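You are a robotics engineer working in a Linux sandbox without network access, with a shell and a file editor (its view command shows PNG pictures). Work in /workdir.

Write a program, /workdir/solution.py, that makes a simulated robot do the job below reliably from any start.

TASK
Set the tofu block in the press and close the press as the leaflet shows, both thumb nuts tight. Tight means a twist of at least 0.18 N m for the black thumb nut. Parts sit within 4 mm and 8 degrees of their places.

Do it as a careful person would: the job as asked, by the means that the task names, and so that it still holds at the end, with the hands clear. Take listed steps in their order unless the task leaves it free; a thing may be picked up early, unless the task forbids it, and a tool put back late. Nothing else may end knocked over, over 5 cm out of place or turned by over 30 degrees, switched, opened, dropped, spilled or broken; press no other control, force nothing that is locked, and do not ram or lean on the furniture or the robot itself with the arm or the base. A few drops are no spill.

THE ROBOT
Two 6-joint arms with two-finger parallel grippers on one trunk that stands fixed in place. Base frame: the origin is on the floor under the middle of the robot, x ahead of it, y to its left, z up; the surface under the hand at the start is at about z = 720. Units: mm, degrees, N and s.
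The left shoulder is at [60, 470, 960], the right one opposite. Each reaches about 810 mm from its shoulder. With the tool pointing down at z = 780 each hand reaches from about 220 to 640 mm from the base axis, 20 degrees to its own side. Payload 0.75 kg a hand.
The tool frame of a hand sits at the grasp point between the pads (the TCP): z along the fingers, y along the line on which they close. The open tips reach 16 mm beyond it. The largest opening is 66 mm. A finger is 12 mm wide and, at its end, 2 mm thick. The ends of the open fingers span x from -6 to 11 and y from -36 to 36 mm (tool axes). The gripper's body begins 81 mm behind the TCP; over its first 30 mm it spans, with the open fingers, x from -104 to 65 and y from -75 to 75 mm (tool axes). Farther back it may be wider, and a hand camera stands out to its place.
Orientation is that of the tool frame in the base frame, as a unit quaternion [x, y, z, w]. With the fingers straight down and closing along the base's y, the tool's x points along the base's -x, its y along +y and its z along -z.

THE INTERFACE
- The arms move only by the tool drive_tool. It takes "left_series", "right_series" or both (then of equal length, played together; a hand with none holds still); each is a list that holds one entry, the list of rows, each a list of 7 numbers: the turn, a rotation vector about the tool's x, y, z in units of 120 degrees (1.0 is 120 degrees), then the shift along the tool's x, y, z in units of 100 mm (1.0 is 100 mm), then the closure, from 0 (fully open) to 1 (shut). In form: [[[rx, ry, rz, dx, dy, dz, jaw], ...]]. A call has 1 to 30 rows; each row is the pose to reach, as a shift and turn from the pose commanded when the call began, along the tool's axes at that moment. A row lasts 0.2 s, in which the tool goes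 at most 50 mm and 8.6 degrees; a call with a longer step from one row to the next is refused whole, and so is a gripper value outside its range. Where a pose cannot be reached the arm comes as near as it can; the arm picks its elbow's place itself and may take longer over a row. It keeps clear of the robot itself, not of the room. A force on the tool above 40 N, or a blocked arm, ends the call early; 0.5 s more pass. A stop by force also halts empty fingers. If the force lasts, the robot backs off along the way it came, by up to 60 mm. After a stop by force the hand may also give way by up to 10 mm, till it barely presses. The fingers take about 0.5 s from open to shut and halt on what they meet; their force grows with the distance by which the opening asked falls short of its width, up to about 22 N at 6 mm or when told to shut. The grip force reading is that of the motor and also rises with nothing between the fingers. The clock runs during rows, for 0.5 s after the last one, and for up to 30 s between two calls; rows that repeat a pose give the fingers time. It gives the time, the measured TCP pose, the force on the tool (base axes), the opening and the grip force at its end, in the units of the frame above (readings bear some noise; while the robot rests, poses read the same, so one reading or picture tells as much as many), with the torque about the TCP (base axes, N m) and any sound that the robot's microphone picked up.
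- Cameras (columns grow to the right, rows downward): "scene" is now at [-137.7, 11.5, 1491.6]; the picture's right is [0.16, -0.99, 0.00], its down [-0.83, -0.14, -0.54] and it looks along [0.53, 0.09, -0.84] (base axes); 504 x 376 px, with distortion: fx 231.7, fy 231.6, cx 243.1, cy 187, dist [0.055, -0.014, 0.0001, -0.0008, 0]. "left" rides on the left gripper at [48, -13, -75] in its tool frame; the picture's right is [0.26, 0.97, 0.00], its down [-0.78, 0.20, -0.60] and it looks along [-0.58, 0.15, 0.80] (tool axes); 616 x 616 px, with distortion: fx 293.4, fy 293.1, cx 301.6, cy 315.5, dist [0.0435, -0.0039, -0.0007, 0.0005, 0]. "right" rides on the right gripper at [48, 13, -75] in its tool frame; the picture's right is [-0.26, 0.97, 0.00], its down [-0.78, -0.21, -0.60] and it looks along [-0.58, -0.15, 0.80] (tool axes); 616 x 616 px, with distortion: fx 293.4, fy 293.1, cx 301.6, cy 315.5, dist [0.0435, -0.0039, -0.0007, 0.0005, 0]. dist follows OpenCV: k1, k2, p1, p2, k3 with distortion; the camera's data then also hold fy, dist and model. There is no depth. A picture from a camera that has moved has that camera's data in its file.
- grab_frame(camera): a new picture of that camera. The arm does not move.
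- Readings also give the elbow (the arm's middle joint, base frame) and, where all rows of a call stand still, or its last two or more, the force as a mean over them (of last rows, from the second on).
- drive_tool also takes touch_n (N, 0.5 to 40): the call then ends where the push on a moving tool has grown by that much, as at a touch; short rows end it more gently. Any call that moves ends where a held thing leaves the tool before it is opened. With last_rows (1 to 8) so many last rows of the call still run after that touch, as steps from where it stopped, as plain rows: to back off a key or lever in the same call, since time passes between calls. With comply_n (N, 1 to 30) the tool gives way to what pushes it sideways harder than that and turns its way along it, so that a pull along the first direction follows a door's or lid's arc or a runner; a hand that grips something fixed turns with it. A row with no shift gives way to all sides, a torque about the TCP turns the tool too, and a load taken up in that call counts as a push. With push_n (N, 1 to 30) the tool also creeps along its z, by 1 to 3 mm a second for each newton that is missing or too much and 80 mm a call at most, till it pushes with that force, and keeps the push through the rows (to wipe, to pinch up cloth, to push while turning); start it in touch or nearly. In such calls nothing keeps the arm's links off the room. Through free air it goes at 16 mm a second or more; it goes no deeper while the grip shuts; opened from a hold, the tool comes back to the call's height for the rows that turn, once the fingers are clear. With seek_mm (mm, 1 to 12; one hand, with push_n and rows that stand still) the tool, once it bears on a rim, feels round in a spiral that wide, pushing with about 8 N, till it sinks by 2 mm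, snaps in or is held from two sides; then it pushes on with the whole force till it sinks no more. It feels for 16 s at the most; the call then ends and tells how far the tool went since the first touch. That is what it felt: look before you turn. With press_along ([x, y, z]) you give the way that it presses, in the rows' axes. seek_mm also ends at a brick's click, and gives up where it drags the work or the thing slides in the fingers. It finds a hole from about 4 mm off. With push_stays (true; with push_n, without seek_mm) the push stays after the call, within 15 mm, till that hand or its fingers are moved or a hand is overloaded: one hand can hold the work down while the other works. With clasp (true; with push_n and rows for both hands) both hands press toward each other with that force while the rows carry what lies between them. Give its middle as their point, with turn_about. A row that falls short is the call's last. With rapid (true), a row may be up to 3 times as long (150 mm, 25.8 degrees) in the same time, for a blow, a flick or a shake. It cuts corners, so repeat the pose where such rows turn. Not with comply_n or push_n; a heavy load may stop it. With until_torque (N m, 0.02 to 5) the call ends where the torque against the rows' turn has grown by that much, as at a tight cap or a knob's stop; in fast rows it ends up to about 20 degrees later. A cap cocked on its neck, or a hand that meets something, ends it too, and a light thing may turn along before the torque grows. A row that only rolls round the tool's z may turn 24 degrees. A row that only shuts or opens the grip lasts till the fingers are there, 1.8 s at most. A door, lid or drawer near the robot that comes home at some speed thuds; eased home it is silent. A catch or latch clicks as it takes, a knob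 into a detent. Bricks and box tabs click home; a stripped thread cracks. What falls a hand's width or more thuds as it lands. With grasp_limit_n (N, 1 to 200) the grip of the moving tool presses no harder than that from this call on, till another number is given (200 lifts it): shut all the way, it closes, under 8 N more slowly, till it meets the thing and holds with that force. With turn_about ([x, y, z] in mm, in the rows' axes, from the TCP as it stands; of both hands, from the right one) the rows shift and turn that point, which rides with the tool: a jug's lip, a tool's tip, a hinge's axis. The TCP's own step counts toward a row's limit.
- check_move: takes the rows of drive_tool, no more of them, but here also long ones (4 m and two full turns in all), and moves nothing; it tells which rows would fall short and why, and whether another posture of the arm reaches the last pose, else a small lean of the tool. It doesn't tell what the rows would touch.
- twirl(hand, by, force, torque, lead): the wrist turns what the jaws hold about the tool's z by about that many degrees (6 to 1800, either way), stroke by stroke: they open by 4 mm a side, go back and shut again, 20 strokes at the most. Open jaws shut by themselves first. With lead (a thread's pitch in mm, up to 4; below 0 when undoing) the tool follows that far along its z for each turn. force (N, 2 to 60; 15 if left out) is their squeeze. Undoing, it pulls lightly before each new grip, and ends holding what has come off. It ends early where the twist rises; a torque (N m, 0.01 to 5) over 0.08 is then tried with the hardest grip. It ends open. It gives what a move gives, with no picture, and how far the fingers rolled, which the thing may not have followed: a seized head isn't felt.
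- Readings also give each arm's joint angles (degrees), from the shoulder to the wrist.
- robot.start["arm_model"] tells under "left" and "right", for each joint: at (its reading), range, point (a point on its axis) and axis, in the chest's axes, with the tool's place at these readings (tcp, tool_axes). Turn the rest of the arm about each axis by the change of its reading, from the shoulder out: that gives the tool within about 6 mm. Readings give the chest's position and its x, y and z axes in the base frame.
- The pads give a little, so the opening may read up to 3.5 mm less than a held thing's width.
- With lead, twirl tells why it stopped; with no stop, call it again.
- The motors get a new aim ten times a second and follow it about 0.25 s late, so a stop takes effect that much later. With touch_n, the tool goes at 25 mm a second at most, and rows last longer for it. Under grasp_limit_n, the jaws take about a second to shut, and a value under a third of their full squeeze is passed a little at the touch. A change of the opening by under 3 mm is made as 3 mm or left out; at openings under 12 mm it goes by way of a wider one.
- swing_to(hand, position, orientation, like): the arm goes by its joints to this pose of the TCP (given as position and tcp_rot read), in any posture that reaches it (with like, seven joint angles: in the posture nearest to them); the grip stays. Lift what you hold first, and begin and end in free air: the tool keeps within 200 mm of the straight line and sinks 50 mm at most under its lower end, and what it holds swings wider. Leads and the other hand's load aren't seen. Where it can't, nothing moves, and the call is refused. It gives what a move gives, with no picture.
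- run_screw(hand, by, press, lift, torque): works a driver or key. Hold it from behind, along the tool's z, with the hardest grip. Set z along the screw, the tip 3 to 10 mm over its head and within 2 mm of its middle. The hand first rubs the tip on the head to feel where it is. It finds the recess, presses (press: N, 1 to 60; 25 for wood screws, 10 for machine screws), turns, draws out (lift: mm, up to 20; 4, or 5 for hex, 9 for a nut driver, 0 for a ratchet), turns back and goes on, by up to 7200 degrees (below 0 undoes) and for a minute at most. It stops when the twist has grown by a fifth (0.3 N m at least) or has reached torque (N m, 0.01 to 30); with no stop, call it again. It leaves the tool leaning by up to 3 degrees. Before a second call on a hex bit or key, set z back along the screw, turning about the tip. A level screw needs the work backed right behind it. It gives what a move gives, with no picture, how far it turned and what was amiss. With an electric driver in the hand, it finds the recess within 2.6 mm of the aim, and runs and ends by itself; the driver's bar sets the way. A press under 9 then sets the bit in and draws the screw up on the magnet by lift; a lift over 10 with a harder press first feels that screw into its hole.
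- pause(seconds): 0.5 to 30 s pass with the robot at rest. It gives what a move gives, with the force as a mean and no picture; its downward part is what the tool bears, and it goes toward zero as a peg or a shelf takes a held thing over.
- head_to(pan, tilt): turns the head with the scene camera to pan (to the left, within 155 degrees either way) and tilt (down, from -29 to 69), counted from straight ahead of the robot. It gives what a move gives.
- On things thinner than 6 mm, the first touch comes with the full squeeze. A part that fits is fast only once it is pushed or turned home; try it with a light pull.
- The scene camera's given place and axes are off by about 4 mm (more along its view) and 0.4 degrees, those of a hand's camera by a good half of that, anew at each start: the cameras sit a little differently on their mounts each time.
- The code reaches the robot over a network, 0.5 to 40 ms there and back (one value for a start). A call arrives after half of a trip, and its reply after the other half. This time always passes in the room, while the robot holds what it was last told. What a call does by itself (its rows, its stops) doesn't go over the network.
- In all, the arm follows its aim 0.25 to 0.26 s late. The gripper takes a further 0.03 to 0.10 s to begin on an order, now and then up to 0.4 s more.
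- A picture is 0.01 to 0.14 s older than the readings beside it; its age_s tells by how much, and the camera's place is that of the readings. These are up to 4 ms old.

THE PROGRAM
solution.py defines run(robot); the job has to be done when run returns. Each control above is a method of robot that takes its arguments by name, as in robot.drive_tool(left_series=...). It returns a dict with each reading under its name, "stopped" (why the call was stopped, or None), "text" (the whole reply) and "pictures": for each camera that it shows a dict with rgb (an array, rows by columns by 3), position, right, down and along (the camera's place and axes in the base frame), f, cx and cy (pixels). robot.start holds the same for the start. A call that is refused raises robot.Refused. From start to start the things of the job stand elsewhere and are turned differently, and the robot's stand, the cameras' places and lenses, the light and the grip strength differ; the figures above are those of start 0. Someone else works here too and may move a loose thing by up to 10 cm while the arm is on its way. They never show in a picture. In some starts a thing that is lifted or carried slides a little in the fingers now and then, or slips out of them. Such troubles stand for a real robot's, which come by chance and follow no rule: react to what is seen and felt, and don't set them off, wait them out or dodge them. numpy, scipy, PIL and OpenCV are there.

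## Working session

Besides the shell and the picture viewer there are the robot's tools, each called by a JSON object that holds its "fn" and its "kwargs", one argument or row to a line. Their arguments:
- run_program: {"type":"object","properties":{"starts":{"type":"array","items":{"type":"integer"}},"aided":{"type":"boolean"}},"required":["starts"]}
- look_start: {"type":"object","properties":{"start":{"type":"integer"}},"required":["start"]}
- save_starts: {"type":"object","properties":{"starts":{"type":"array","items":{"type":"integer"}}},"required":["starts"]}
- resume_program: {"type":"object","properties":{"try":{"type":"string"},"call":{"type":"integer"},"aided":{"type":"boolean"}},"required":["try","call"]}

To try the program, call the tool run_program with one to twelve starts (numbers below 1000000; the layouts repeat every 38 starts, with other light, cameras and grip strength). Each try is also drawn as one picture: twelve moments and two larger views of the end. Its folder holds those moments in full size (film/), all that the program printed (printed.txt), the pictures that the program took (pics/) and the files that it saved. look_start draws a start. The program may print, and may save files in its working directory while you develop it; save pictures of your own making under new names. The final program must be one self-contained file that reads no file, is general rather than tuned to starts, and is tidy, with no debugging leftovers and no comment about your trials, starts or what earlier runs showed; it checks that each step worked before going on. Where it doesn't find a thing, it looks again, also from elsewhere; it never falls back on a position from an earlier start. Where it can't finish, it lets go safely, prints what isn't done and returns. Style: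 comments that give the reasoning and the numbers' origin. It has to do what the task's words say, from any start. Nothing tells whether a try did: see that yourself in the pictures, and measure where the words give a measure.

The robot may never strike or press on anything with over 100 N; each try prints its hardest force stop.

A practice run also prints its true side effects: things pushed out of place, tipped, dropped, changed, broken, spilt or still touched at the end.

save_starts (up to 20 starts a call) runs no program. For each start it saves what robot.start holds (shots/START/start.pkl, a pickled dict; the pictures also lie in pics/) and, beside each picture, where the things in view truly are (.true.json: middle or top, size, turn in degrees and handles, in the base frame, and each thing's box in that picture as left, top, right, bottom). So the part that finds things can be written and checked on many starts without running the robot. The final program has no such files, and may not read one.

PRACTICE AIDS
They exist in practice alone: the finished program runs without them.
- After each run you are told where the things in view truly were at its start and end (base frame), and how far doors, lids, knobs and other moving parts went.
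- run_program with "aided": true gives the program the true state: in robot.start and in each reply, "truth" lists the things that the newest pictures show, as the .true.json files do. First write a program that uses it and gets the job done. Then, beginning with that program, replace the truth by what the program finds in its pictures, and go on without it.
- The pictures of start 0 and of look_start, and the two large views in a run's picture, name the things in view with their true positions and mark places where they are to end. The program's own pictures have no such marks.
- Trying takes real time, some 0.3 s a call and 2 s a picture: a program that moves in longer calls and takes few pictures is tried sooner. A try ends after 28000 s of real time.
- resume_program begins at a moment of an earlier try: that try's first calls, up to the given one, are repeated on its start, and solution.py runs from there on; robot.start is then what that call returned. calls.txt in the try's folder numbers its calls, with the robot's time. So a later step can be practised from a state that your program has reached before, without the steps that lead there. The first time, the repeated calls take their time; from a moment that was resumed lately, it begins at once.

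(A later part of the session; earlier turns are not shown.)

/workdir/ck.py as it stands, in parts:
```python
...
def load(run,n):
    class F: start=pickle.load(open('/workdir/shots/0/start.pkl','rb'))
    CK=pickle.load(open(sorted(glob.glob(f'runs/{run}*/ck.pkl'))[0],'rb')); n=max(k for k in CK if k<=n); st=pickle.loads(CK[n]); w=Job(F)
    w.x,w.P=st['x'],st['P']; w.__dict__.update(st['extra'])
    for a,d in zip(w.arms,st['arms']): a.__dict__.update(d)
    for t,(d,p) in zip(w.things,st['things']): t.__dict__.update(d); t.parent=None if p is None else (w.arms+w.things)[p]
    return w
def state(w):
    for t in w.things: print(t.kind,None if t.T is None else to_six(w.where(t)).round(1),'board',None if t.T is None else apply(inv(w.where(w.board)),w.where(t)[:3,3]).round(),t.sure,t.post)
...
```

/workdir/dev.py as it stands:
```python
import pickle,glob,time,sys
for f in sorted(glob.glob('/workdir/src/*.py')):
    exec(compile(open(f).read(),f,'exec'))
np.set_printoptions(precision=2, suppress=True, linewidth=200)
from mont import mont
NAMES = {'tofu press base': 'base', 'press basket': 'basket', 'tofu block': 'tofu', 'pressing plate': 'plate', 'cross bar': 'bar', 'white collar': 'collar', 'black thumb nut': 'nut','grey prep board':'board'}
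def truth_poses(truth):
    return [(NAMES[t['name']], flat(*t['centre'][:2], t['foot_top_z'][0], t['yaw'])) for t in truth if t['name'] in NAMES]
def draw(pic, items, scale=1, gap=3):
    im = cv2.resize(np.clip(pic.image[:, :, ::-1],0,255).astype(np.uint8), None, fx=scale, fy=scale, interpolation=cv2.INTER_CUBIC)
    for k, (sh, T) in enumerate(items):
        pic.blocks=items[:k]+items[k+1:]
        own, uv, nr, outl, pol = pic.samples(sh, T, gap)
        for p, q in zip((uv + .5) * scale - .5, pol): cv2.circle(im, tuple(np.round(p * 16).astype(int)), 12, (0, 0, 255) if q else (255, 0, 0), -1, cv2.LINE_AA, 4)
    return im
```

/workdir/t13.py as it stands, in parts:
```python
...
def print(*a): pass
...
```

```bash
cd /workdir; cat src/c_shapes.py src/d_see.py
```

```text
# ---------------------------------------------------------------- what the things look like

# Each frame has its origin in the middle of the thing's underside, x along its length.
# The sizes were measured in pictures of the hand cameras.
POST_X, POST_TOP, FLOOR = 76.0, 107.0, 6.0
FOOT = 0.6                                                  # where a lower edge shows, in its own shadow

# Colour by which a thing differs from the grey around it (weights of red, green, blue).
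GREEN, WOOD, CREAM = (-0.5, 1, -0.5), (0.7, 0, -0.7), (0.6, 0.5, -0.8)
LIGHT, DARK = (0.33, 0.33, 0.33), (-0.33, -0.33, -0.33)


def rectangle(half_x, half_y, x=0, y=0):
    return np.array([[1, 1], [-1, 1], [-1, -1], [1, -1]]) * [half_x, half_y] + np.array([x, y], float)


def circle(radius, x=0, y=0, n=24):
    a = np.arange(n) * 2 * np.pi / n
    return np.c_[x + radius * np.cos(a), y + radius * np.sin(a)]


def rounded(half_x, half_y, radius):
    arc = np.r_[circle(radius, n=16), [[radius, 0]]]
    return np.concatenate([corner + arc[4 * k:4 * k + 5]
                           for k, corner in enumerate(rectangle(half_x - radius, half_y - radius))])


def level(outline, z):
    return np.c_[outline, np.full(len(outline), float(z))]


class Shape:
    """Sharp edges, round rods (whose outline depends on the view) and the convex solids that hide them."""

    def __init__(self, tone, toned_below=np.inf, shaded_below=-np.inf):
        self.tone, self.toned_below, self.shaded_below = np.array(tone, float), toned_below, shaded_below
        self.lines, self.rods, self.solids = [], [], []
        self.planes, self.firsts = np.zeros((0, 4)), []

    def path(self, points):
        points = np.array(points, float)
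        self.lines += zip(points[:-1], points[1:])

    def loop(self, outline, z):
        self.path(level(np.r_[outline, outline[:1]], z))

    def rod(self, a, b, radius):
        self.rods.append((np.array(a, float), np.array(b, float), radius))

    def hull(self, points):
        self.solids.append(np.array(points, float))
        self.firsts.append(len(self.planes))
        self.planes = np.r_[self.planes, np.unique(ConvexHull(points).equations.round(5), axis=0)]
        corners = np.concatenate(self.solids)
        self.low, self.high = corners.min(0), corners.max(0)

    def prism(self, outline, z0, z1):
        self.hull(np.r_[level(outline, z0), level(outline, z1)])

    def box(self, outline, z0, z1, uprights=True):
        self.loop(outline, z0)
        self.loop(outline, z1)
        if uprights:
            self.lines += zip(level(outline, z0), level(outline, z1))
        self.prism(outline, z0, z1)

    def edges(self, eye):
        """Start and end of each edge, with the rods' outlines as seen from the eye."""
        outlines = []
        for a, b, radius in self.rods:
            axis = unit(b - a)
            toward = eye - a - axis * ((eye - a) @ axis)
            near = min(radius / np.linalg.norm(toward), 1.0)
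            aside = np.cross(axis, unit(toward)) * np.sqrt(1 - near * near)
            outlines += [np.array([a, b]) + radius * (near * unit(toward) + k * aside) for k in (1, -1)]
        return np.array(self.lines + outlines)

    def cast(self, T, rays):
        """How far rays from the origin go till they hit the shape at the pose T."""
        eye, rays = inv(T)[:3, 3], rays @ T[:3, :3]
        middle = (self.low + self.high) / 2 - eye
        near = middle @ middle - np.maximum(rays @ middle, 0) ** 2 < np.sum((self.high - self.low) ** 2) / 4
        distance = np.full(len(rays), np.inf)
        if near.any():
            rate = rays[near] @ self.planes[:, :3].T + 1e-12
            t = -(self.planes[:, :3] @ eye + self.planes[:, 3]) / rate
            enter = np.maximum.reduceat(np.where(rate < 0, t, 0), self.firsts, axis=1)
            leave = np.minimum.reduceat(np.where(rate > 0, t, np.inf), self.firsts, axis=1)
            distance[near] = np.where(enter < leave, enter, np.inf).min(1)
        return distance

    def distance(self, points):
        """About how far the nearest of some points is from the solids (below 0: inside)."""
        points = points[np.all((points > self.low - 30) & (points < self.high + 30), axis=1)]
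        return np.maximum.reduceat(points @ self.planes[:, :3].T + self.planes[:, 3], self.firsts, axis=1).min(initial=30)

    @cached_property
    def cloud(self):
        """Points about 4 mm apart along the solids' edges and across their faces."""
        points = []
        for solid in self.solids:
            for triangle in solid[ConvexHull(solid).simplices]:
                points += [np.linspace(a, b, 2 + int(np.linalg.norm(b - a) / 4)) for a, b in zip(triangle, triangle[[1, 2, 0]])]
        points = np.concatenate(points)
        return points[np.unique((points / 3).round(), axis=0, return_index=True)[1]]


def gap(a, T, b, U):
    """Room between the shape a at the pose T and the shape b at U, up to 30 mm."""
    if np.linalg.norm(T[:3, 3] - U[:3, 3]) > 30 + sum(np.linalg.norm(np.maximum(-s.low, s.high)) for s in (a, b)):
        return 30
    return min(a.distance(apply(inv(T) @ U, b.cloud)), b.distance(apply(inv(U) @ T, a.cloud)))


def rests_shape():
    """The two rests of the cross bar, in the frame of the board on which they are fixed."""
    s = Shape(DARK)
    for x in (180, 270):
        s.box(rectangle(5, 30, x, 30), 9, 19)
    return s


def board_shape():
    s = rests_shape()
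    s.box(rounded(340, 165, 16), 1.4, 9, uprights=False)
    return s


def base_shape():
    s = Shape(GREEN, toned_below=20)                        # the posts above that are steel
    outline, rim = rounded(100, 58, 8), 18.6
    s.loop(outline, 1)
    s.loop(outline, rim)
    s.loop(rounded(96.1, 54.1, 1.5), rim)
    s.prism(outline, 0, FLOOR)
    for k in (1, -1):
        s.prism(outline[k * outline[:, 0] > 95], 0, rim)
        s.prism(outline[k * outline[:, 1] > 53], 0, rim)
        x = k * POST_X
        s.rod((x, 0, 14), (x, 0, 105), 4)
        s.loop(circle(3, x, n=12), 106)
        s.hull(np.r_[level(circle(3.9, x, n=12), 0), level(circle(3.9, x, n=12), 105), level(circle(3, x, n=12), 106)])
        s.loop(circle(7.7, x), 14)
        s.prism(circle(7.7, x, n=12), 0, 14)
        for a, b, *middle in ((2.9, 16, k * 57, 0), (10, 2.9, k * 34, 37), (10, 2.9, k * 34, -37)):       # the chamfered ribs
            s.box(rectangle(a, b, *middle), 6.5, 12.8)
            s.hull(np.r_[level(rectangle(a, b, *middle), 12.8), level(rectangle(a - 2, b - 2, *middle), 14.8)])
    return s


def basket_shape():
    s = Shape(LIGHT)
    wall, slot, sill, top = 2.85, 16.1, 14, 46
    s.loop(rectangle(53, 33), FOOT)
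    s.lines += zip(level(rectangle(53, 33), FOOT), level(rectangle(53, 33), top))
    s.prism(rectangle(53, 33), FOOT, 4)
    for x in span(36, 18):                                  # the drain slots
        s.loop(rectangle(1.55, 21.9, x), 4)
    for k in (1, -1):
        s.prism(rectangle(wall / 2, 33, k * (53 - wall / 2)), FOOT, top)
        s.prism(rectangle(53, wall / 2, 0, k * (33 - wall / 2)), FOOT, sill)
        for j in (1, -1):
            s.prism(rectangle((53 - slot) / 2, wall / 2, k * (53 + slot) / 2, j * (33 - wall / 2)), FOOT, top)
        for x, y in ((53, 33), (53 - wall, 33 - wall)):
            half = [(0, y, sill), (k * slot, y, sill), (k * slot, y, top), (k * x, y, top)]
            s.path(half + [(a, -b, c) for a, b, c in half[::-1]])
    return s


def tofu_shape(width=56):
    s = Shape(CREAM)
    r = 2.4
    corners = rectangle(48 - r, width / 2 - r)
    for a, b in zip(corners, np.roll(corners, -1, 0)):
        s.rod((*a, r), (*b, r), r)
        s.rod((*a, 36 - r), (*b, 36 - r), r)
        s.rod((*a, r), (*a, 36 - r), r)
    ways = grid(*[(-1, 0, 1)] * 3)
    s.hull((np.r_[level(corners, r), level(corners, 36 - r)][:, None] + r * unit(ways)).reshape(-1, 3))
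    return s


def plate_shape():
    s = Shape(GREEN)
    s.box(rectangle(49.1, 29.1), 1, 6)
    s.box(rectangle(29.7, 7.7), 6, 27.3)
    return s


def bar_shape():
    s = Shape(WOOD)
    s.box(rectangle(94, 15), FOOT, 12)
    for k in (1, -1):
        s.loop(circle(5, k * POST_X), 12)
    return s


def collar_shape():
    s = Shape(LIGHT, shaded_below=9)                        # its wall may be darker than the table
    s.box(circle(12.08, n=32), FOOT, 10, uprights=False)
    s.loop(circle(4.5), 10)
    s.loop(circle(4.5), FOOT)
    s.rod((0, 0, FOOT), (0, 0, 10), 12.08)
    return s


def nut_shape():
    """A knob with six lobes on a round boss; its x points at a dale between two lobes."""
    s = Shape(DARK)
    ring = circle(1, n=48)
    radius = 17 - 0.95 * np.cos(np.arange(48) * np.pi / 4)[:, None]
    s.loop(ring * radius, 8)
    s.loop(ring * radius, 20.7)
    s.loop(ring * (radius - 1.9), 23.2)
    s.loop(circle(11.7), FOOT)
    s.loop(circle(4.2), FOOT)
    s.rod((0, 0, FOOT), (0, 0, 8), 11.7)
    for x, y in circle(13, n=12)[1::2]:
        s.rod((x, y, 8), (x, y, 20.7), 5)
        s.prism(circle(4.9, x, y, 12), 8, 20.7)
    s.hull(np.r_[level(circle(15.9), 8), level(circle(15.9), 20.7), level(circle(14), 23.2)])
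    s.prism(circle(11.6), FOOT, 8)
    return s


def fingers_shape(opening):
    """Both fingers in the tool's frame: a thin wedge each, with a knuckle behind it."""
    s = Shape(DARK)
    tip, toe, heel = (8.07, 2.36, 15.75), (8.07, 0, 15.75), (-1.7, 0, 15.75)
    ridge, back = (18.28, 24.16, -35), (-23.76, 6.08, -45.2)
    wedge = [tip, toe, heel, ridge, (18.3, 5.5, -35), (-29, 7.4, -59), (-29, 27, -59), (18, 7.4, -59), (18, 27, -59)]
    knuckle = [(x, y, z) for y in (7, 27.5) for x, z in
               ((18.5, -37), (25.2, -44.5), (27.3, -50), (26.5, -55), (19, -61), (18, -81), (-22, -81), (-22, -59))]
    for side in (1, -1):
        def placed(points):
            return (np.array(points, float) + [0, opening / 2, 0]) * [1, side, 1]

        s.path(placed([ridge, tip]))
        s.path(placed([toe, heel, back]))
        s.hull(placed(wedge))
        s.hull(placed(knuckle))
    return s


@cache
def hand_shape(opening):
    """The fingers with the gripper's body, as the robot's description bounds it."""
    s = fingers_shape(opening)
    s.prism(rectangle(84.5, 75, -19.5), -111, -81)
    s.prism(rectangle(22, 36, 48), -100, -62)               # the camera, on either hand
    return s


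# ---------------------------------------------------------------- fitting a shape to a picture

class Picture:
    """A picture, with the poses (in the camera's frame) of all that may hide something in it."""

    def __init__(self, data):
        self.image = cv2.GaussianBlur(data['rgb'].astype(np.float32), (0, 0), 0.6)
        self.image *= 125 / np.percentile(self.image[::4, ::4], 60)
        self.log = np.log(self.image + 12)
        some = self.log[::4, ::4].reshape(-1, 3)
        balanced = self.log - np.median(some - some.mean(1, keepdims=True), axis=0)
        self.hue = np.maximum(balanced.max(2) - balanced.min(2) - 0.12, 0)
        self.focal, self.centre = np.array([data['f'], data['fy']]), np.array([data['cx'], data['cy']])
        self.dist = data['dist']
        self.size = np.array(self.image.shape[1::-1])
        self.blocks, self.rises = [], {}

    def project(self, points):
        depth = np.maximum(points[..., 2], 1.0)
        x, y = np.clip(points[..., 0] / depth, -2, 2), np.clip(points[..., 1] / depth, -2, 2)
        k1, k2, p1, p2 = self.dist[:4]
        r2 = x * x + y * y
        gain = 1 + k1 * r2 + k2 * r2 * r2
        return self.centre + self.focal * np.stack([x * gain + 2 * p1 * x * y + p2 * (r2 + 2 * x * x),
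                                                    y * gain + p1 * (r2 + 2 * y * y) + 2 * p2 * x * y], -1)

    def inside(self, pixels, margin=4):
        return np.all((pixels > margin) & (pixels < self.size - 1 - margin), axis=-1)

    def hidden(self, rays, tone=None):
        """How far the rays go till something else (of that colour) is in their way."""
        return np.min([np.full(len(rays), np.inf)] + [shape.cast(T, rays) for shape, T in self.blocks
                                                      if tone is None or np.array_equal(tone, shape.tone)], axis=0)

    def samples(self, shape, T, gap=4):
        """Points on the edges that can be seen, about gap pixels apart: in the shape's frame, as
        pixels, with the edge's normal in the picture, whether it is part of the thing's outline, and
        the side (1, -1) to which the thing's colour should rise there (0 if there is no telling)."""
        edges = shape.edges(inv(T)[:3, 3])
        ends = apply(T, edges)
        length = np.linalg.norm(edges[:, 1] - edges[:, 0], axis=1) * self.focal[0] / np.maximum(ends[:, :, 2].mean(1), 60)
        total = np.cumsum(length)
        along = np.arange(gap / 2, total[-1], gap)
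        which = np.searchsorted(total, along)
        way = edges[which, 1] - edges[which, 0]
        own = edges[which, 1] - way * ((total[which] - along) / length[which])[:, None]
        points = apply(T, own)
        keep = (points[:, 2] > 15) & self.inside(self.project(points))
        own, points, which, way = own[keep], points[keep], which[keep], unit(way[keep]) @ T[:3, :3].T
        pixels = self.project(points)
        normals = unit(self.project(points + 0.1 * way) - pixels)[:, ::-1] * [-1, 1]
        aside = unit(np.cross(points, way))
        aside *= np.sign(np.sum((self.project(points + 0.1 * aside) - pixels) * normals, axis=1))[:, None]

        # A ray just to each side of the edge tells what lies there.
        distance = np.linalg.norm(points, axis=1)
        step = aside * np.maximum(0.35, distance / 400)[:, None]
        rays = unit(np.r_[points + step, points - step])
        wide = unit(np.r_[points + 4 * step, points - 4 * step])
        mine, others = shape.cast(T, rays).reshape(2, -1), self.hidden(wide).reshape(2, -1)
        beyond = mine.max(0) - distance
        keep = (others.min(0) > distance - 4) & (beyond > np.where(which < len(shape.lines), -0.8, 4))
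        side = np.isfinite(mine[0]).astype(int) - np.isfinite(mine[1])
        on_like = np.isfinite(others) & (self.hidden(wide, shape.tone).reshape(2, -1) == others)
        toned = ~np.where(side > 0, on_like[1], on_like[0]) & (own[:, 2] < shape.toned_below)
        return own[keep], pixels[keep], normals[keep], side[keep] != 0, (side * toned)[keep]

    def feature(self, tone):
        """How much of a thing's colour each pixel has, whatever the strength of the light."""
        colour = self.log @ np.array(tone, np.float32)
        return colour - self.hue if tone[0] == tone[1] == tone[2] else colour      # white and black have no hue

    def mottle(self, T, height):
        """How unevenly bright a palm's breadth about the pose T is, at some height over it."""
        pixels = self.project(apply(T, level(grid(span(36, 3), span(18, 3)), height)))
        columns, rows = np.clip(pixels, 0, self.size - 1).astype(int).T
        return np.ptp(np.percentile(self.log[rows, columns].mean(1), [10, 90]))

    def rates(self, T, own, normals):
        """How far edge points go along their normals in the picture as the shape shifts and turns."""
        points = apply(T, own)
        rate = normals * self.focal / points[:, 2:]
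        rate = np.c_[rate, -np.sum(rate * points[:, :2], axis=1) / points[:, 2]] @ T[:3, :3]
        return np.c_[rate, np.radians(np.cross(own, rate))]

    def rise(self, tone, blur):
        """Which way a thing's colour rises at each pixel; of length 1 where it does so steeply."""
        key = (*tone, round(blur, 1))
        if key not in self.rises:
            smooth = cv2.GaussianBlur(self.feature(tone), (0, 0), blur)
            rise = np.dstack([cv2.Sobel(smooth, -1, 1, 0), cv2.Sobel(smooth, -1, 0, 1)]) * blur / 3
            self.rises = dict([*self.rises.items()][-5:] + [(key, rise / (np.linalg.norm(rise, axis=2, keepdims=True) + 0.06))])
        return self.rises[key]

    def scan(self, shape, T, moves, blur, costs=0, plain=0):
        """Of some small moves from the pose T, the one that lays the shape's outline best on a rise
        of its colour, and its other edges, weighted by plain, on any step in brightness.
        Returns a score (1 at most) and the pose."""
        own, _, normals, _, side = self.samples(shape, T, 2 * blur)
        count = np.count_nonzero(side) + plain * np.count_nonzero(side == 0)
        if count < 5:
            return 0, None

        def across(which, tone):
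            points = apply(T, own[which] + moves[:, None, :3] + np.cross(np.radians(moves[:, None, 3:]), own[which]))
            found = cv2.remap(self.rise(tone, blur), self.project(points).astype(np.float32), None, cv2.INTER_LINEAR)
            return np.sum(found * normals[which], axis=2)

        score = across(side != 0, shape.tone) @ side[side != 0] if side.any() else 0
        if plain and not side.all():
            score = score + plain * np.abs(across(side == 0, (0, 1, 0))).sum(1)
        score = score / (count + 3) - costs
        return (score.max(), T @ from_six(moves[score.argmax()])) if score.max() > 0 else (0, None)

    def near(self, shape, T, spread, plain):
        """Scan for a shape about the pose T, as far as the covariance of that pose allows: along
        the four ways in which its doubt shows most in the picture, from coarse to fine."""
        own, _, normals, outline, _ = self.samples(shape, T, 5)
        if outline.sum() < 6:
            return None
        root = np.linalg.cholesky(spread)
        rates = self.rates(T, own, normals) @ root
        ways = np.linalg.svd(rates, full_matrices=False)[2][:4]
        pixels, ways = np.mean((rates @ ways.T) ** 4, axis=0) ** 0.25, ways @ root.T
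        halves, centre = 3 * pixels + 1, np.zeros(4)
        while True:
            step = max(1.0, halves.max() / 12, halves.prod() ** 0.25 / 4)
            sigmas = centre + grid(*[span(half, step) for half in halves]) / pixels
            _, best = self.scan(shape, T, sigmas @ ways, 1.2 * step, 0.01 * np.sum(sigmas ** 2, axis=1), plain)
            if best is None or step < 1.6:
                return best
            centre = np.linalg.lstsq(ways.T, to_six(inv(T) @ best), rcond=None)[0]
            halves = np.minimum(halves, 2 * step)

    def climb(self, shape, T, doubt):
        """Scan for a shape that may be off in all six ways, by ever smaller moves at random."""
        middle = pose((shape.low + shape.high) / 2)
        size = np.linalg.norm(shape.high - shape.low) * self.focal[0] / np.linalg.norm((T @ middle)[:3, 3])
        moves = np.random.default_rng(0).normal(size=(2000, 6)) * doubt
        moves[:, :3] -= np.cross(np.radians(moves[:, 3:]), middle[:3, 3])
        for scale in 0.8 ** np.arange(10):
            score, best = self.scan(shape, T, np.r_[moves * scale, np.zeros((1, 6))], max(0.8, 0.02 * size * scale), plain=0.5)
            T = T if best is None else best
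        return T

    def strays(self, shape, T):
        """Share of the picture's edges within a shape's outline that none of its own explains."""
        points = apply(T, shape.cloud)
        slants = np.clip(points[:, :2] / points[:, 2:], -1.2, 1.2)
        rays = unit(level(grid(*[np.arange(a, b, 1.5 / self.focal[0]) for a, b in zip(slants.min(0), slants.max(0))]), 1))
        pixels = self.project(100 * rays[shape.cast(T, rays) < self.hidden(rays)])
        pixels = pixels[self.inside(pixels)]
        columns, rows = pixels.round().astype(int).T
        steep = np.maximum(np.linalg.norm(self.rise((0, 1, 0), 1)[rows, columns], axis=1) - 0.5, 0)
        apart = KDTree(self.samples(shape, T, 2)[1]).query(pixels)[0]
        return steep @ (apart > 2.5 + 0.5 * self.focal[0] / points[:, 2].mean()) / (steep.sum() + 1)

    def snap(self, shape, pixels, normals, side, reach):
        """Offset along each normal to the likeliest edge in the picture, and whether there is one."""
        steps = np.arange(-reach - 1, reach + 1.01, 0.5)
        profile = 0
        for k in (-1, 0, 1):
            grid = (pixels + k * normals[:, ::-1] * [1, -1])[:, None] + steps[:, None] * normals[:, None]
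            profile = profile + cv2.remap(self.image, grid.astype(np.float32), None, cv2.INTER_LINEAR,
                                          borderMode=cv2.BORDER_REPLICATE) / 3
        change = profile[:, 2:] - profile[:, :-2]
        toned = (np.log(profile[:, 2:] + 12) - np.log(profile[:, :-2] + 12)) @ shape.tone * side[:, None]
        strength = np.linalg.norm(change, axis=2) + (100 * np.maximum(toned, 0) if shape.tone.min() < 0 < shape.tone.max() else 0)
        a, b, c = strength[:, :-2], strength[:, 1:-1], strength[:, 2:]
        right_way = (side[:, None] == 0) | (toned[:, 1:-1] > 0.008)
        offset = steps[2:-2] + 0.25 * (a - c) / np.minimum(a - 2 * b + c, -1e-6)
        score = np.where((b >= a) & (b > c) & (b > 4.5) & right_way,
                         np.sqrt(b) * np.exp(-(np.clip(offset, -99, 99) / reach) ** 2), 0)
        best = np.arange(len(score)), score.argmax(1)
        return offset[best], score[best] > 0

    def fit(self, shape, expected, spread, T, reaches=(6, 4, 3, 2)):
        """Pose of a shape near T whose edges best match the picture, given where it is expected and the
        covariance of that. Also returns the information that the picture holds on the pose, and the
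        share of the edges that matched. None if too little of it is in view."""
        stiffness = np.linalg.inv(spread)
        for reach in reaches:
            own, pixels, normals, outline, side = self.samples(shape, T, 3 if reach < 4 else 5)
            if outline.sum() < 10:
                return None
            offset, found = self.snap(shape, pixels, normals, side * (own[:, 2] > shape.shaded_below), reach)
            if reach > 4:
                found &= outline
            goal = pixels + normals * (offset * found)[:, None]
            for _ in range(4):
                points = apply(T, own)
                miss = np.sum((self.project(points) - goal) * normals, axis=1)
                rate = self.rates(T, own, normals)
                # Neighbours err alike, so many points count less than their number; the shapes
                # are true to about 0.2 mm, which matters close by.
                weight = found / (1 + (miss / (0.25 * reach)) ** 2) / (0.5 + (0.2 * self.focal[0] / points[:, 2]) ** 2)
                weight *= 150 / (150 + found.sum())
                information = rate.T @ (rate * weight[:, None])
                T = T @ from_six(-np.linalg.solve(information + stiffness, rate.T @ (weight * miss)
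                                                  + stiffness @ to_six(inv(expected) @ T)))
        good = found & (np.abs(miss) < 0.7 + 0.2 * self.focal[0] / points[:, 2])
        return T, information, 0.75 * good[outline].mean() + 0.25 * good.mean()

    def match(self, shape, expected, spread):
        """The best of the fits from several starts. Long edges match wherever a thing lies along
        them, so each fit is also tried from where a fine scan along the thing's length leads."""
        fits, shifts = [], span(min(3 * np.sqrt(spread[0, 0]) + 1, 12), 0.4)
        for plain in (0.6, 0):
            start = self.near(shape, expected, spread, plain)
            first = start is not None and self.fit(shape, expected, spread, start)
            if first:
                _, slid = self.scan(shape, first[0], grid(shifts, [0], [0], [0], [0], [0]), 1, plain=1)
                moved = slid is not None and np.linalg.norm((slid - first[0])[:3, 3]) > 0.9
                fits += filter(None, [first, moved and self.fit(shape, expected, spread, slid, (3, 2))])
            if any(matched > 0.9 for *_, matched in fits):
                break
        return max(fits, key=lambda fit: fit[2], default=None)
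```

```bash
cd /workdir; cat ck.py; cat sm.sh; ls runs/035_start6 | head -30; head -80 runs/035_start6/out.txt
```

```text
from dev import *
def load(run,n):
    class F: start=pickle.load(open('/workdir/shots/0/start.pkl','rb'))
    CK=pickle.load(open(sorted(glob.glob(f'runs/{run}*/ck.pkl'))[0],'rb')); n=max(k for k in CK if k<=n); st=pickle.loads(CK[n]); w=Job(F)
    w.x,w.P=st['x'],st['P']; w.__dict__.update(st['extra'])
    for a,d in zip(w.arms,st['arms']): a.__dict__.update(d)
    for t,(d,p) in zip(w.things,st['things']): t.__dict__.update(d); t.parent=None if p is None else (w.arms+w.things)[p]
    return w
def state(w):
    for t in w.things: print(t.kind,None if t.T is None else to_six(w.where(t)).round(1),'board',None if t.T is None else apply(inv(w.where(w.board)),w.where(t)[:3,3]).round(),t.sure,t.post)
def at_pic(run,i,log=None):
    log=log or pickle.load(open(sorted(glob.glob(f'runs/{run}*/log.pkl'))[0],'rb')); l=log[i]; w=load(run,l['call']); s=l['state']
    w.x,w.P=s['x'].copy(),s['P'].copy()
    for a,q,lf in zip(w.arms,s['q'],s['looked']): a.q,a.looked_from=q,lf
    for t,(T,p,sure) in zip(w.things,s['things']): t.T,t.sure,t.parent=T,sure,None if p is None else getattr(w,p) if isinstance(p,str) else w.things[p]
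    arm=getattr(w,l['side']); arm.opening=l['opening']
    return w,arm,dict(l['pic'],rgb=cv2.imdecode(l['pic']['rgb'],1)),l
#!/bin/bash
# sm.sh RUN : step summary
for f in runs/$1*/out.txt; do echo "#### $f"; awk '/^-- call/{c=$3;t=$5;next} /^==|STOPPED|sound/{printf "%s@%s ",c,t; print} !/^ |^==|^--/{print}' $f | sed 's/  */ /g; s/the commanded pose is now the measured one//' | cut -c1-150 | awk '{k=$0; sub(/^[0-9]*@[0-9.]* /,"",k); if(k==p){n++}else{if(n)print "   (x" n " more)"; n=0; print}; p=k}' ; done
calls.txt
ck.pkl
film
film.png
log.pkl
out.txt
pics
printed.txt
solution.py
tr.pkl
trace.txt
-- call 0 t 0
  pic0 [8] l z1002 base0.68! boar0.84 plat0.95 tofu0.93 bask0.24! nut0.92 coll0.86
  pic1 [10] l z1000 base0.78 boar0.96 bar0.99 plat0.97 bask0.97 nut0.93 nut0.93 coll0.84
  pic2 [12] l z960 base0.87 boar0.99 bar0.99 plat0.98 tofu1.00 bask0.93 coll0.89
  pic3 [14] l z971 base0.91 boar1.00 tofu0.98 bask0.95
  pic4 [16] l z979 base0.99 boar0.76 plat0.94 tofu0.98 bask0.99 coll0.83
  pic5 [20] r z1003 base0.57! boar0.93 bar0.89 plat1.00 tofu0.91 bask0.87 nut0.86 nut0.91
  pic6 [22] r z1003 base0.67 boar0.98 bar0.91 plat0.99 tofu0.97 bask0.85 nut0.77 coll0.77
  pic7 [24] r z961 base0.93 boar0.98 bar0.98 plat0.98 nut0.81 coll0.98
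  pic8 [26] r z968 base0.98 boar0.96 bar0.99 nut0.89 nut0.81
  pic9 [28] r z982 base0.99 boar0.93 bar0.99 nut0.94 nut0.87 coll0.75
-- call 28 t 55.6
== base left 36 [435.  28. 729.]
  pic10 [32] l z829 base0.97 boar0.77 bar1.00 nut0.82 nut0.91
  pic11 [35] l z773 base0.99 boar0.78 bar0.99 nut0.97
   sink [1.29 1.35] 1.8
   gripped 6.5 7.8
  pic12 [46] l z814 base0.98 boar0.64 bar1.00 nut0.83 nut0.90 coll0.95
-- call 46 t 91.1
== install basket left 6 [ 34. -32.  43.   0. 180.   0.]
  pic13 [50] l z860 boar1.00 tofu0.85 bask0.95
  pic14 [53] l z801 boar1.00 tofu0.81 bask0.96
   sink [0.58 0.54] 1.4
   gripped 1.9 29.9
  pic15 [57] l z801 boar0.99 tofu0.83 bask0.99 | held [ 34.4 -31.5  43.    0.1 179.8   0.1] rel [257.2 -60.7  29.1 -10.8   0.5] true [257.  -60.5  29.  -11. ]
  pic16 [59] l z825 base0.02! boar0.81 plat0.96 bask0.99 | held [  39.4  -31.7   51.3   -0.6 -163.    -0.5] rel [10.5 -4.2 34.3  1.  16.9] true [ 71.4 -48.6  19.  -14. ]
  pic17 [60] l z823 base0.02! boar0.82 plat0.96 bask0.98 | held [  39.2  -31.6   51.4   -0.8 -164.6   -0.7] rel [ 9.5 -3.7 33.   1.2 15.4] true [ 70.7 -47.3  19.  -14. ]
== SETBACK the base is not where it was
   sink [0.79 1.21] 0.8
  pic18 [67] l z844 boar1.00 tofu0.99 bask0.99 || basket est [489. 285. 752.   0.] true [[486, 286, 752, 0]]
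-- call 72 t 139.7
== search base
  pic19 [75] l z913 base0.02! boar1.00 nut0.88 || basket est [489. 285. 752.   0.] true [[486, 286, 752, 0]]
-- call 75 t 146.1
== SETBACK the base cannot be brought within reach
-- call 79 t 153.0
== SETBACK the base cannot be brought within reach
-- call 83 t 156.4
== SETBACK the base cannot be brought within reach
-- call 87 t 159.9
== SETBACK the base cannot be brought within reach
-- call 91 t 163.4
== SETBACK the base cannot be brought within reach
the basket is not in its place; the tofu is not in its place; the plate is not in its place; the bar is not in its place; the collar is not in its place; the collar is not in its place; the nut is not in its place; the nut is not in its place; a nut is not tight; a nut is not tight
```

```bash
cd /workdir; cat devlog.py; cat show.py | head -60
```

```text
# ---- dev logging
import pickle, time, os
np.set_printoptions(precision=2, suppress=True, linewidth=200)
NAMES = {'tofu press base': 'base', 'press basket': 'basket', 'tofu block': 'tofu', 'pressing plate': 'plate', 'cross bar': 'bar', 'white collar': 'collar', 'black thumb nut': 'nut','grey prep board':'board'}
class Spy:
    def __init__(s, robot):
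        s.r=robot; s.start=robot.start; s.Refused=robot.Refused; s.n=0; s.last=None; s.t=0; s.real={}; s.trace=open('trace.txt','w')
    def __getattr__(s,name):
        f=getattr(s.r,name)
        def call(**kw):
            s.n+=1; t0=time.time(); rep=f(**kw); s.last=rep; s.t=rep.get('time_s',s.t); s.real[name]=s.real.get(name,0)+time.time()-t0
            side='left' if 'left_series' in kw or kw.get('hand')=='left' else 'right'
            if name=='drive_tool': s.trace.write('%d %.1f real %.1f %s rows %d %s F %s M %s open %s grip %s pics %d\n'%(s.n,s.t,time.time()-t0,side,len(kw[side+'_series'][0]),rep[side+'_position'],rep[side+'_force'],rep[side+'_moment'],rep[side+'_opening'],rep[side+'_grip_force'],len(rep.get('pictures') or {}))); s.trace.flush()
            if any('out of reach' in k for k in rep): print('   [%d] STOPPED reach'%s.n,[v for k,v in rep.items() if 'out of reach' in k])
            if 'measured one' in rep['text'] and not rep.get('stopped'): print('   [%d] RESET'%s.n,rep['text'][:300])
            if rep.get('stopped'): print('   [%d] %s STOPPED: %s'%(s.n,name,rep['stopped']))
            if 'sound' in rep['text'].lower() or 'hear' in rep['text'].lower(): print('   [%d] sound'%s.n,[l for l in rep['text'].split('\n') if 'sound' in l.lower() or 'hear' in l.lower()])
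            return rep
        return call
LOG=[]; CK={}
_observe=World.observe
def observe(self,arm,data):
    state=dict(x=self.x.copy(),P=self.P.copy(),looked=[a.looked_from for a in self.arms],things=[(t.T,None if t.parent is None else t.parent.side if isinstance(t.parent,Arm) else self.things.index(t.parent),t.sure) for t in self.things],tumbled=[t.tumbled for t in self.things],q=[a.q for a in self.arms],seat=[a.seat for a in self.arms])
    pic=_observe(self,arm,data)
    truth=self.robot.last.get('truth')
    C=inv(self.camera(arm))
    LOG.append(dict(side=arm.side,pic=data,truth=truth,q=arm.q.copy(),opening=arm.opening,state=state,call=self.robot.n,
        poses=[(t.kind,C@self.where(t)) for t in self.known()],tool=C@self.tool(arm)))
    s='  pic%d [%d] %s z%.0f '%(len(LOG)-1,self.robot.n,arm.side[0],self.tool(arm)[2,3])+' '.join('%s%.2f%s'%(t.kind[:4],t.matched,'' if t.seen else '!') for t in self.known() if t.matched)
    held=[t for t in self.known() if t.parent is arm]
    if held:
        t=held[0]; E=inv(self.where(self.base))@self.where(t); s+=' | held %s rel %s'%(to_six(inv(getattr(self,'G',np.eye(4))@np.eye(4))@inv(t.T)).round(1),np.r_[E[:3,3],wrap(yaw_of(E),180),tilt_of(E)].round(1))
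        if truth:
            tp=[(NAMES[u['name']],flat(*u['centre'][:2],u['foot_top_z'][0],u['yaw'])) for u in truth if u['name'] in NAMES]
            B=[P for k,P in tp if k=='base']; H=[P for k,P in tp if k==t.kind]
            if B: self.trueB=B[0]
            if H and hasattr(self,'trueB'):
                B=self.trueB
                if abs(wrap(yaw_of(B)-yaw_of(self.where(self.base))))>90: B=B@flat(0,0,0,180)
                F=min((inv(B)@P for P in H),key=lambda F:np.linalg.norm(F[:3,3]-E[:3,3])); s+=' true %s'%np.r_[F[:3,3],wrap(yaw_of(F),180)].round(1)
    for t in self.things:
        if t.tumbled and t.parent is not arm:
            s+=' || %s est %s'%(t.kind,None if t.T is None else np.r_[apply(self.where(t),(t.shape.low+t.shape.high)/2),tilt_of(self.where(t))].round())
            s+=' true %s'%[np.r_[u['centre'],u['tilt']].astype(int).tolist() for u in truth or [] if NAMES.get(u['name'])==t.kind]
    print(s)
    return pic
World.observe=observe
TR=[]
_follow=Arm.follow
def follow(self,path):
    q0=self.q.copy(); _follow(self,path)
    TR.append(dict(n=self.robot.n,side=self.side,q0=q0,path=np.array(path),q=self.q.copy(),aim=self.aim.copy(),F=self.robot.last[self.side+'_force'],opening=self.opening,grip=self.squeeze))
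Arm.follow=follow
import builtins
OUT=open('out.txt','w')
def print(*a): builtins.print(*a,file=OUT,flush=True)
_run=run
def run(robot):
    t0=time.time(); spy=Spy(robot)
    try: _run(spy)
    finally:
        for l in LOG: l['pic']=dict(l['pic'],rgb=cv2.imencode('.png',l['pic']['rgb'])[1])
        pickle.dump(LOG,open('log.pkl','wb')); pickle.dump(TR,open('tr.pkl','wb')); builtins.print('calls',spy.n,'pics',len(LOG),'sim %.0f real %.0f cpu %.0f'%(spy.t,time.time()-t0,time.process_time()),{k:round(v) for k,v in spy.real.items()})

def checkpoint(w,name,quiet=False):
    st=dict(x=w.x,P=w.P,n=w.robot.n,arms=[{k:v for k,v in a.__dict__.items() if k not in('robot','reply')} for a in w.arms],
        things=[({k:v for k,v in t.__dict__.items() if k not in('shape','parent')},None if t.parent is None else (w.arms+w.things).index(t.parent)) for t in w.things],
        extra={k:v for k,v in w.__dict__.items() if k not in('x','P','robot','arms','things','left','right','base','board','bar','plate','tofu','basket','nuts','collars') and isinstance(v,(int,float,np.ndarray,str,tuple))})
    CK[w.robot.n]=pickle.dumps(st); pickle.dump(CK,open('ck.pkl','wb')); print('-- call',w.robot.n,'t',w.robot.t)
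def restore(cls,robot,path,n=None):
    class F: start=pickle.load(open('/workdir/shots/0/start.pkl','rb'))
    w=cls(F); st=pickle.load(open(path,'rb')); st=pickle.loads(st[n]) if n is not None else st; w.robot=robot; robot.n=st['n']; w.x,w.P=st['x'],st['P']; w.__dict__.update(st['extra'])
    for a,d in zip(w.arms,st['arms']): a.__dict__.update(d); a.robot=robot
    for t,(d,p) in zip(w.things,st['things']): t.__dict__.update(d); t.parent=None if p is None else (w.arms+w.things)[p]
    return w

_step=Job.step
def step(self):
    checkpoint(self,str(self.robot.n),quiet=True); return _step(self)
Job.step=step
"""show.py RUN cols scale idx [overlay=1] [crop]"""
from dev import *
log=pickle.load(open(sorted(glob.glob('runs/'+sys.argv[1]+'*/log.pkl'))[0],'rb'))
shapes={k:v[0]() for k,v in KINDS.items()}
ims=[]; sc=float(sys.argv[3]); ov=int(sys.argv[5]) if len(sys.argv)>5 else 1
for i in eval(sys.argv[4]):
    l=log[i]; d=dict(l['pic'],rgb=cv2.imdecode(l['pic']['rgb'],1)); pic=Picture(d)
    im=cv2.resize(np.clip(pic.image[:, :, ::-1],0,255).astype(np.uint8), None, fx=sc, fy=sc, interpolation=cv2.INTER_CUBIC if sc>1 else cv2.INTER_AREA)
    items=[(shapes[k],T) for k,T in l['poses'] if k!='board']+[(fingers_shape(l['opening']),l['tool'])]
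    for k,(sh,T) in enumerate((items+[(shapes[k],T) for k,T in l['poses'] if k=='board'])*ov):
        pic.blocks=items[:k]+items[k+1:]
        own,uv,nr,outl,pol=pic.samples(sh,T,5/sc**.5)
        for p,q in zip((uv+.5)*sc-.5,pol): cv2.circle(im,tuple(np.round(p*16).astype(int)),10,(0,0,255) if q else (255,0,0),-1,cv2.LINE_AA,4)
    im=cv2.rotate(im,cv2.ROTATE_180)
    if len(sys.argv)>6: x0,y0,x1,y1=[int(sc*int(a)) for a in sys.argv[6].split(',')]; im=im[y0:y1,x0:x1].copy()
    cv2.putText(im,str(i),(5,25),0,0.9,(0,255,255),2); ims.append(im)
mont(ims,'v/a.png',int(sys.argv[2]),1)
```

```bash
cd /workdir; export OMP_NUM_THREADS=1 OPENBLAS_NUM_THREADS=1; python3 show.py 035_start6 3 0.7 "[10,12,16,17,19]" 1; cat runs/035_start6/printed.txt | tail -30; python3 - <<'E'
from ck import *
for n in (28,46,72,75):
    print(n); state(load('035_start6',n))
E
```

```text
calls 97 pics 20 sim 171 real 292 cpu 44 {'swing_to': 18, 'head_to': 1, 'grab_frame': 45, 'drive_tool': 174}
28
base [491.6  19.7 729.2  -0.    0.   89.7] board [-0. 81.  9.] True None
board [411.   19.8 719.9   0.    0.  -90.2] board [0. 0. 0.] True None
bar [ 440.4 -205.2  738.5   -0.2   -0.1   89.7] board [225.  30.  19.] True None
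plate [308.7 128.3 729.   -0.    0.   11.3] board [-108. -103.    9.] True None
tofu [331.4 327.3 729.2   0.1   0.   51.6] board [-307.  -81.    9.] True None
basket [489.3 285.7 728.9   0.1   0.1  80.6] board [-266.   77.    9.] True None
nut [ 357.8 -365.2  720.1   -0.     0.   -14.5] board [385. -52.   0.] True None
nut [ 500.4 -193.6  729.1   -0.    -0.    16.5] board [213.  90.   9.] True None
collar [262.  229.3 729.   -0.    0.   -1.3] board [-209. -150.    9.] True None
collar [350.  -50.  729.    0.   -0.    0.4] board [ 70. -61.   9.] True None
46
base [433.1  27.2 729.1  -0.    0.   91. ] board [-8. 23.  9.] True None
board [410.4  19.5 719.7   0.    0.  -90. ] board [0. 0. 0.] True None
bar [ 440.4 -205.6  738.5   -0.2   -0.1   89.9] board [225.  30.  19.] True None
plate [307.9 127.8 728.8  -0.1  -0.   11.5] board [-108. -103.    9.] True None
tofu [330.2 326.8 729.1   0.1   0.   51.7] board [-307.  -80.    9.] True None
basket [488.1 285.5 728.8   0.1   0.1  80.7] board [-266.   78.    9.] True None
nut [ 358.2 -365.7  719.9   -0.     0.   -14.3] board [385. -52.   0.] True None
nut [ 500.3 -193.7  728.8   -0.1    0.    16.8] board [213.  90.   9.] True None
collar [261.  228.6 729.   -0.    0.   -1.2] board [-209. -150.    9.] True None
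collar [349.9 -50.4 728.9   0.   -0.   -0. ] board [ 70. -60.   9.] True None
72
base [432.8  27.2 729.1  -0.    0.   91.1] board [-8. 22.  9.] False None
board [410.3  19.5 719.7   0.    0.  -90.1] board [-0.  0.  0.] True None
bar [ 440.3 -205.6  738.5   -0.2   -0.1   89.9] board [225.  30.  19.] True None
plate [307.3 127.7 728.9  -0.    0.   11.5] board [-108. -103.    9.] True None
tofu [328.7 326.7 729.3   0.1  -0.2  51.7] board [-307.  -82.    9.] True None
basket [489.1 285.3 729.   -0.1  -0.   80.5] board [-266.   78.    9.] True None
nut [ 358.2 -365.8  719.9   -0.     0.   -14.2] board [385. -52.   0.] True None
nut [ 500.2 -193.7  728.8   -0.1    0.    16.9] board [213.  90.   9.] True None
collar [260.2 228.4 729.   -0.    0.   -1.1] board [-209. -150.    9.] True None
collar [349.6 -50.5 728.9   0.   -0.   -0. ] board [ 70. -61.   9.] True None
75
base [409.8 -51.1 729.   -0.    0.  105.6] board [71. -0.  9.] True None
board [410.3  19.5 719.7   0.    0.  -90.1] board [0. 0. 0.] True None
bar [ 440.3 -205.6  738.5   -0.2   -0.1   90. ] board [225.  30.  19.] True None
plate [307.3 127.7 728.9  -0.    0.   11.5] board [-108. -103.    9.] True None
tofu [328.7 326.7 729.3   0.1  -0.2  51.7] board [-307.  -82.    9.] True None
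basket [489.1 285.3 729.   -0.1  -0.   80.5] board [-266.   78.    9.] True None
nut [ 358.2 -365.8  719.9   -0.     0.   -14.2] board [385. -52.   0.] True None
nut [ 500.2 -193.7  728.8   -0.1    0.    16.9] board [213.  90.   9.] True None
collar [260.2 228.4 729.   -0.    0.   -1.1] board [-209. -150.    9.] True None
collar [349.6 -50.5 728.9   0.   -0.   -0. ] board [ 70. -61.   9.] True None
```

View /workdir/runs/035_start6/film.png

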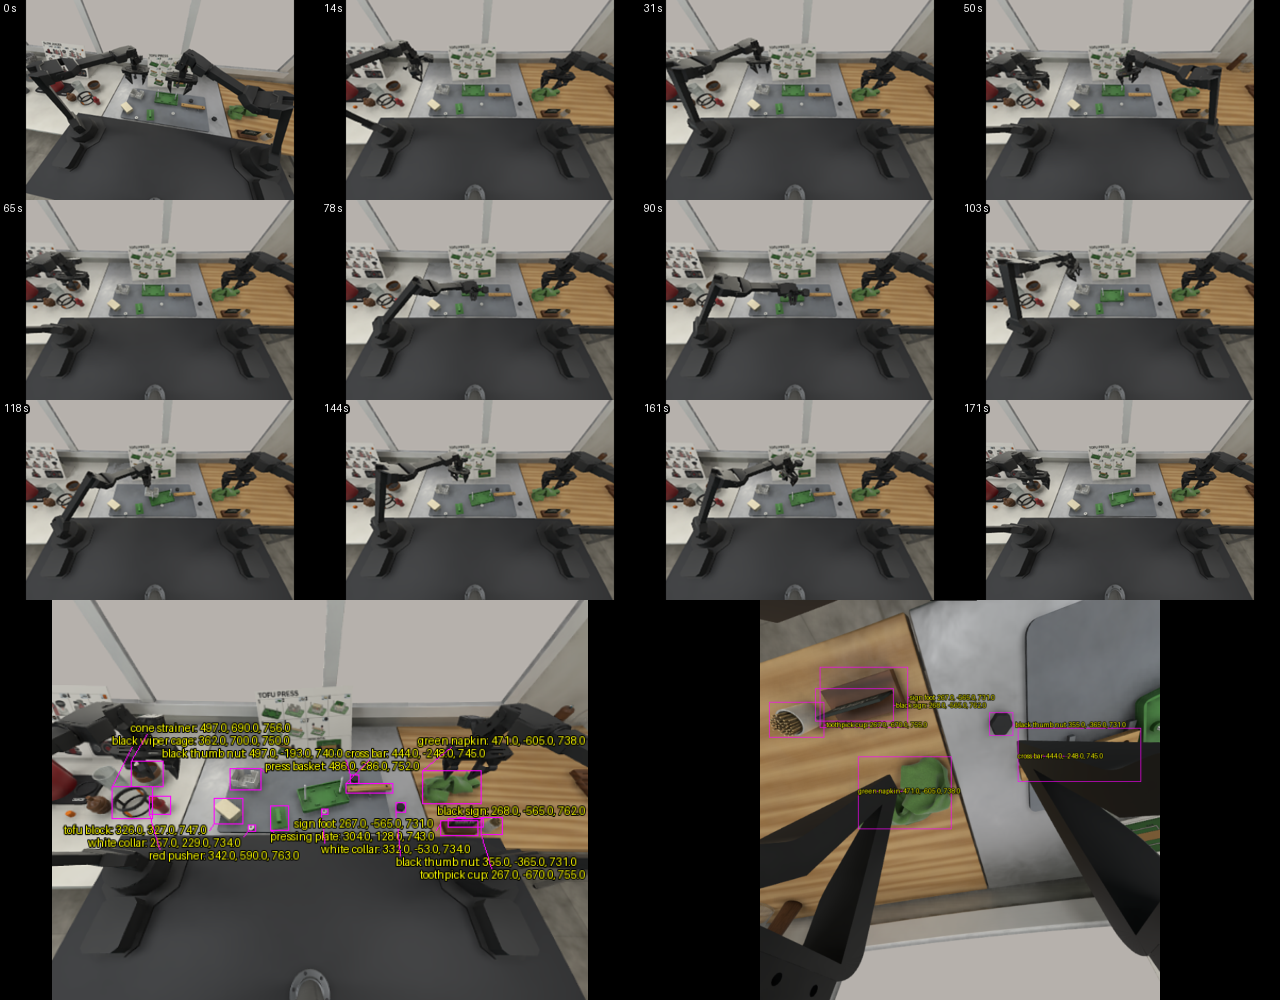

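View /workdir/v/a.png

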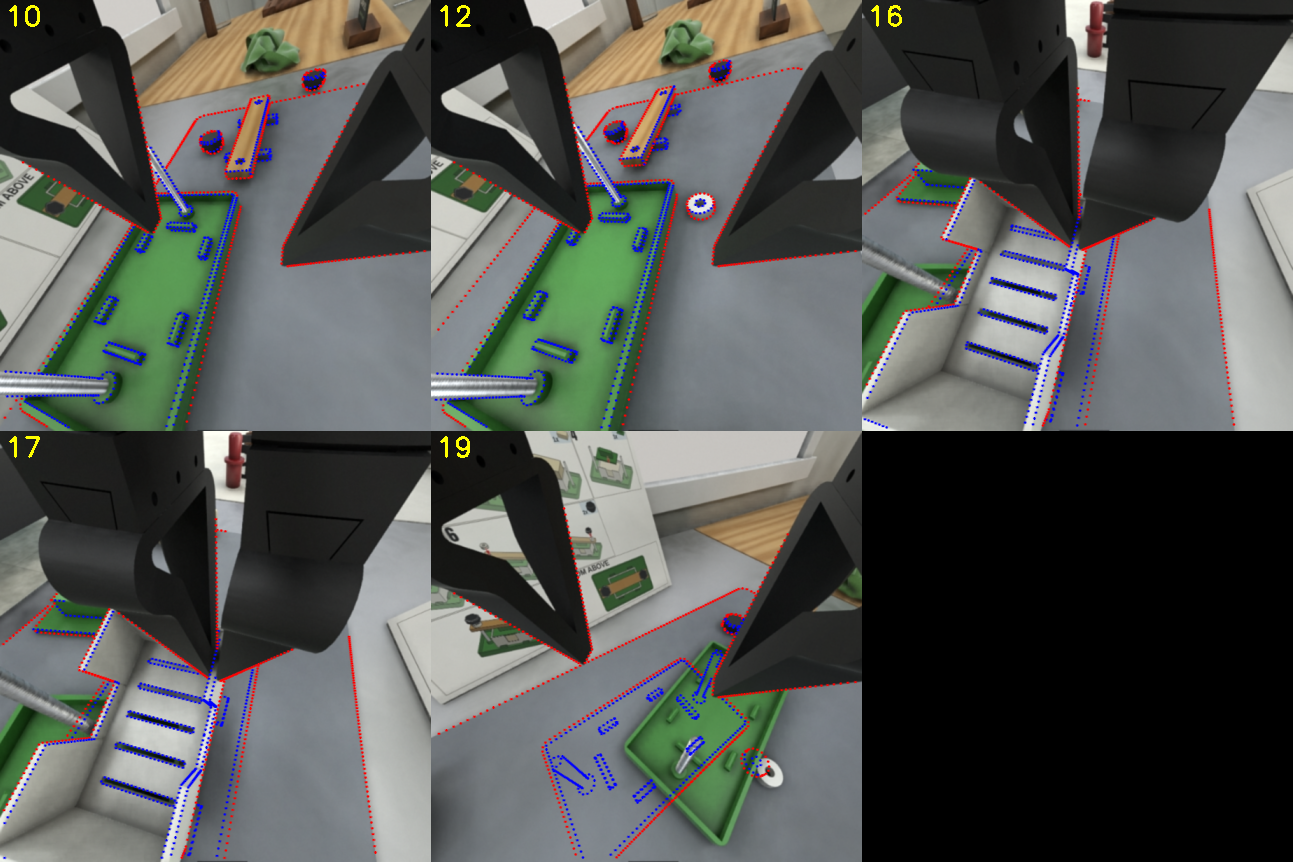

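```bash
cd /workdir; grep -h "SETBACK" runs/0{2[0-9],3[0-5]}*/out.txt 2>/dev/null | sed 's/[0-9.]\+//g' | cut -c1-90 | sort | uniq -c | sort -rn | head -40; grep -l "base is not" runs/*/out.txt
```

```text
     57 == SETBACK dropped 
     36 == SETBACK the collar is nowhere to be seen
     27 == SETBACK the nut is nowhere to be seen
     27 == SETBACK no hand gets at the nut
     22 == SETBACK the left arm was stopped in row  (left hand): the held thing left the tool; the
     15 == SETBACK no hand gets at the collar
     12 == SETBACK the collar is not where it was
     11 == SETBACK the nut is not as it was
     10 == SETBACK the plate is not where it was
      9 == SETBACK the basket is not as it was
      6 == SETBACK the collar is not as it was
      5 == SETBACK the right arm was stopped in row  (right hand): the held thing left the tool; t
      5 == SETBACK the fingers do not get round the collar
      5 == SETBACK the basket is nowhere to be seen
      5 == SETBACK the base cannot be brought within reach
      5 == SETBACK no hand gets at the tofu
      4 == SETBACK the left arm was stopped: stopped in row  (left hand): the held thing left the 
      3 == SETBACK the tofu is not as it was
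      3 == SETBACK the plate is not as it was
      3 == SETBACK the nut is not where it was
      1 == SETBACK the tofu is nowhere to be seen
      1 == SETBACK the fingers do not get round the nut
      1 == SETBACK the basket does not go home
      1 == SETBACK the base is not where it was
      1 == SETBACK the base is not as it was
      1 == SETBACK the bar is not as it was
runs/026_start26/out.txt
runs/035_start6/out.txt
```

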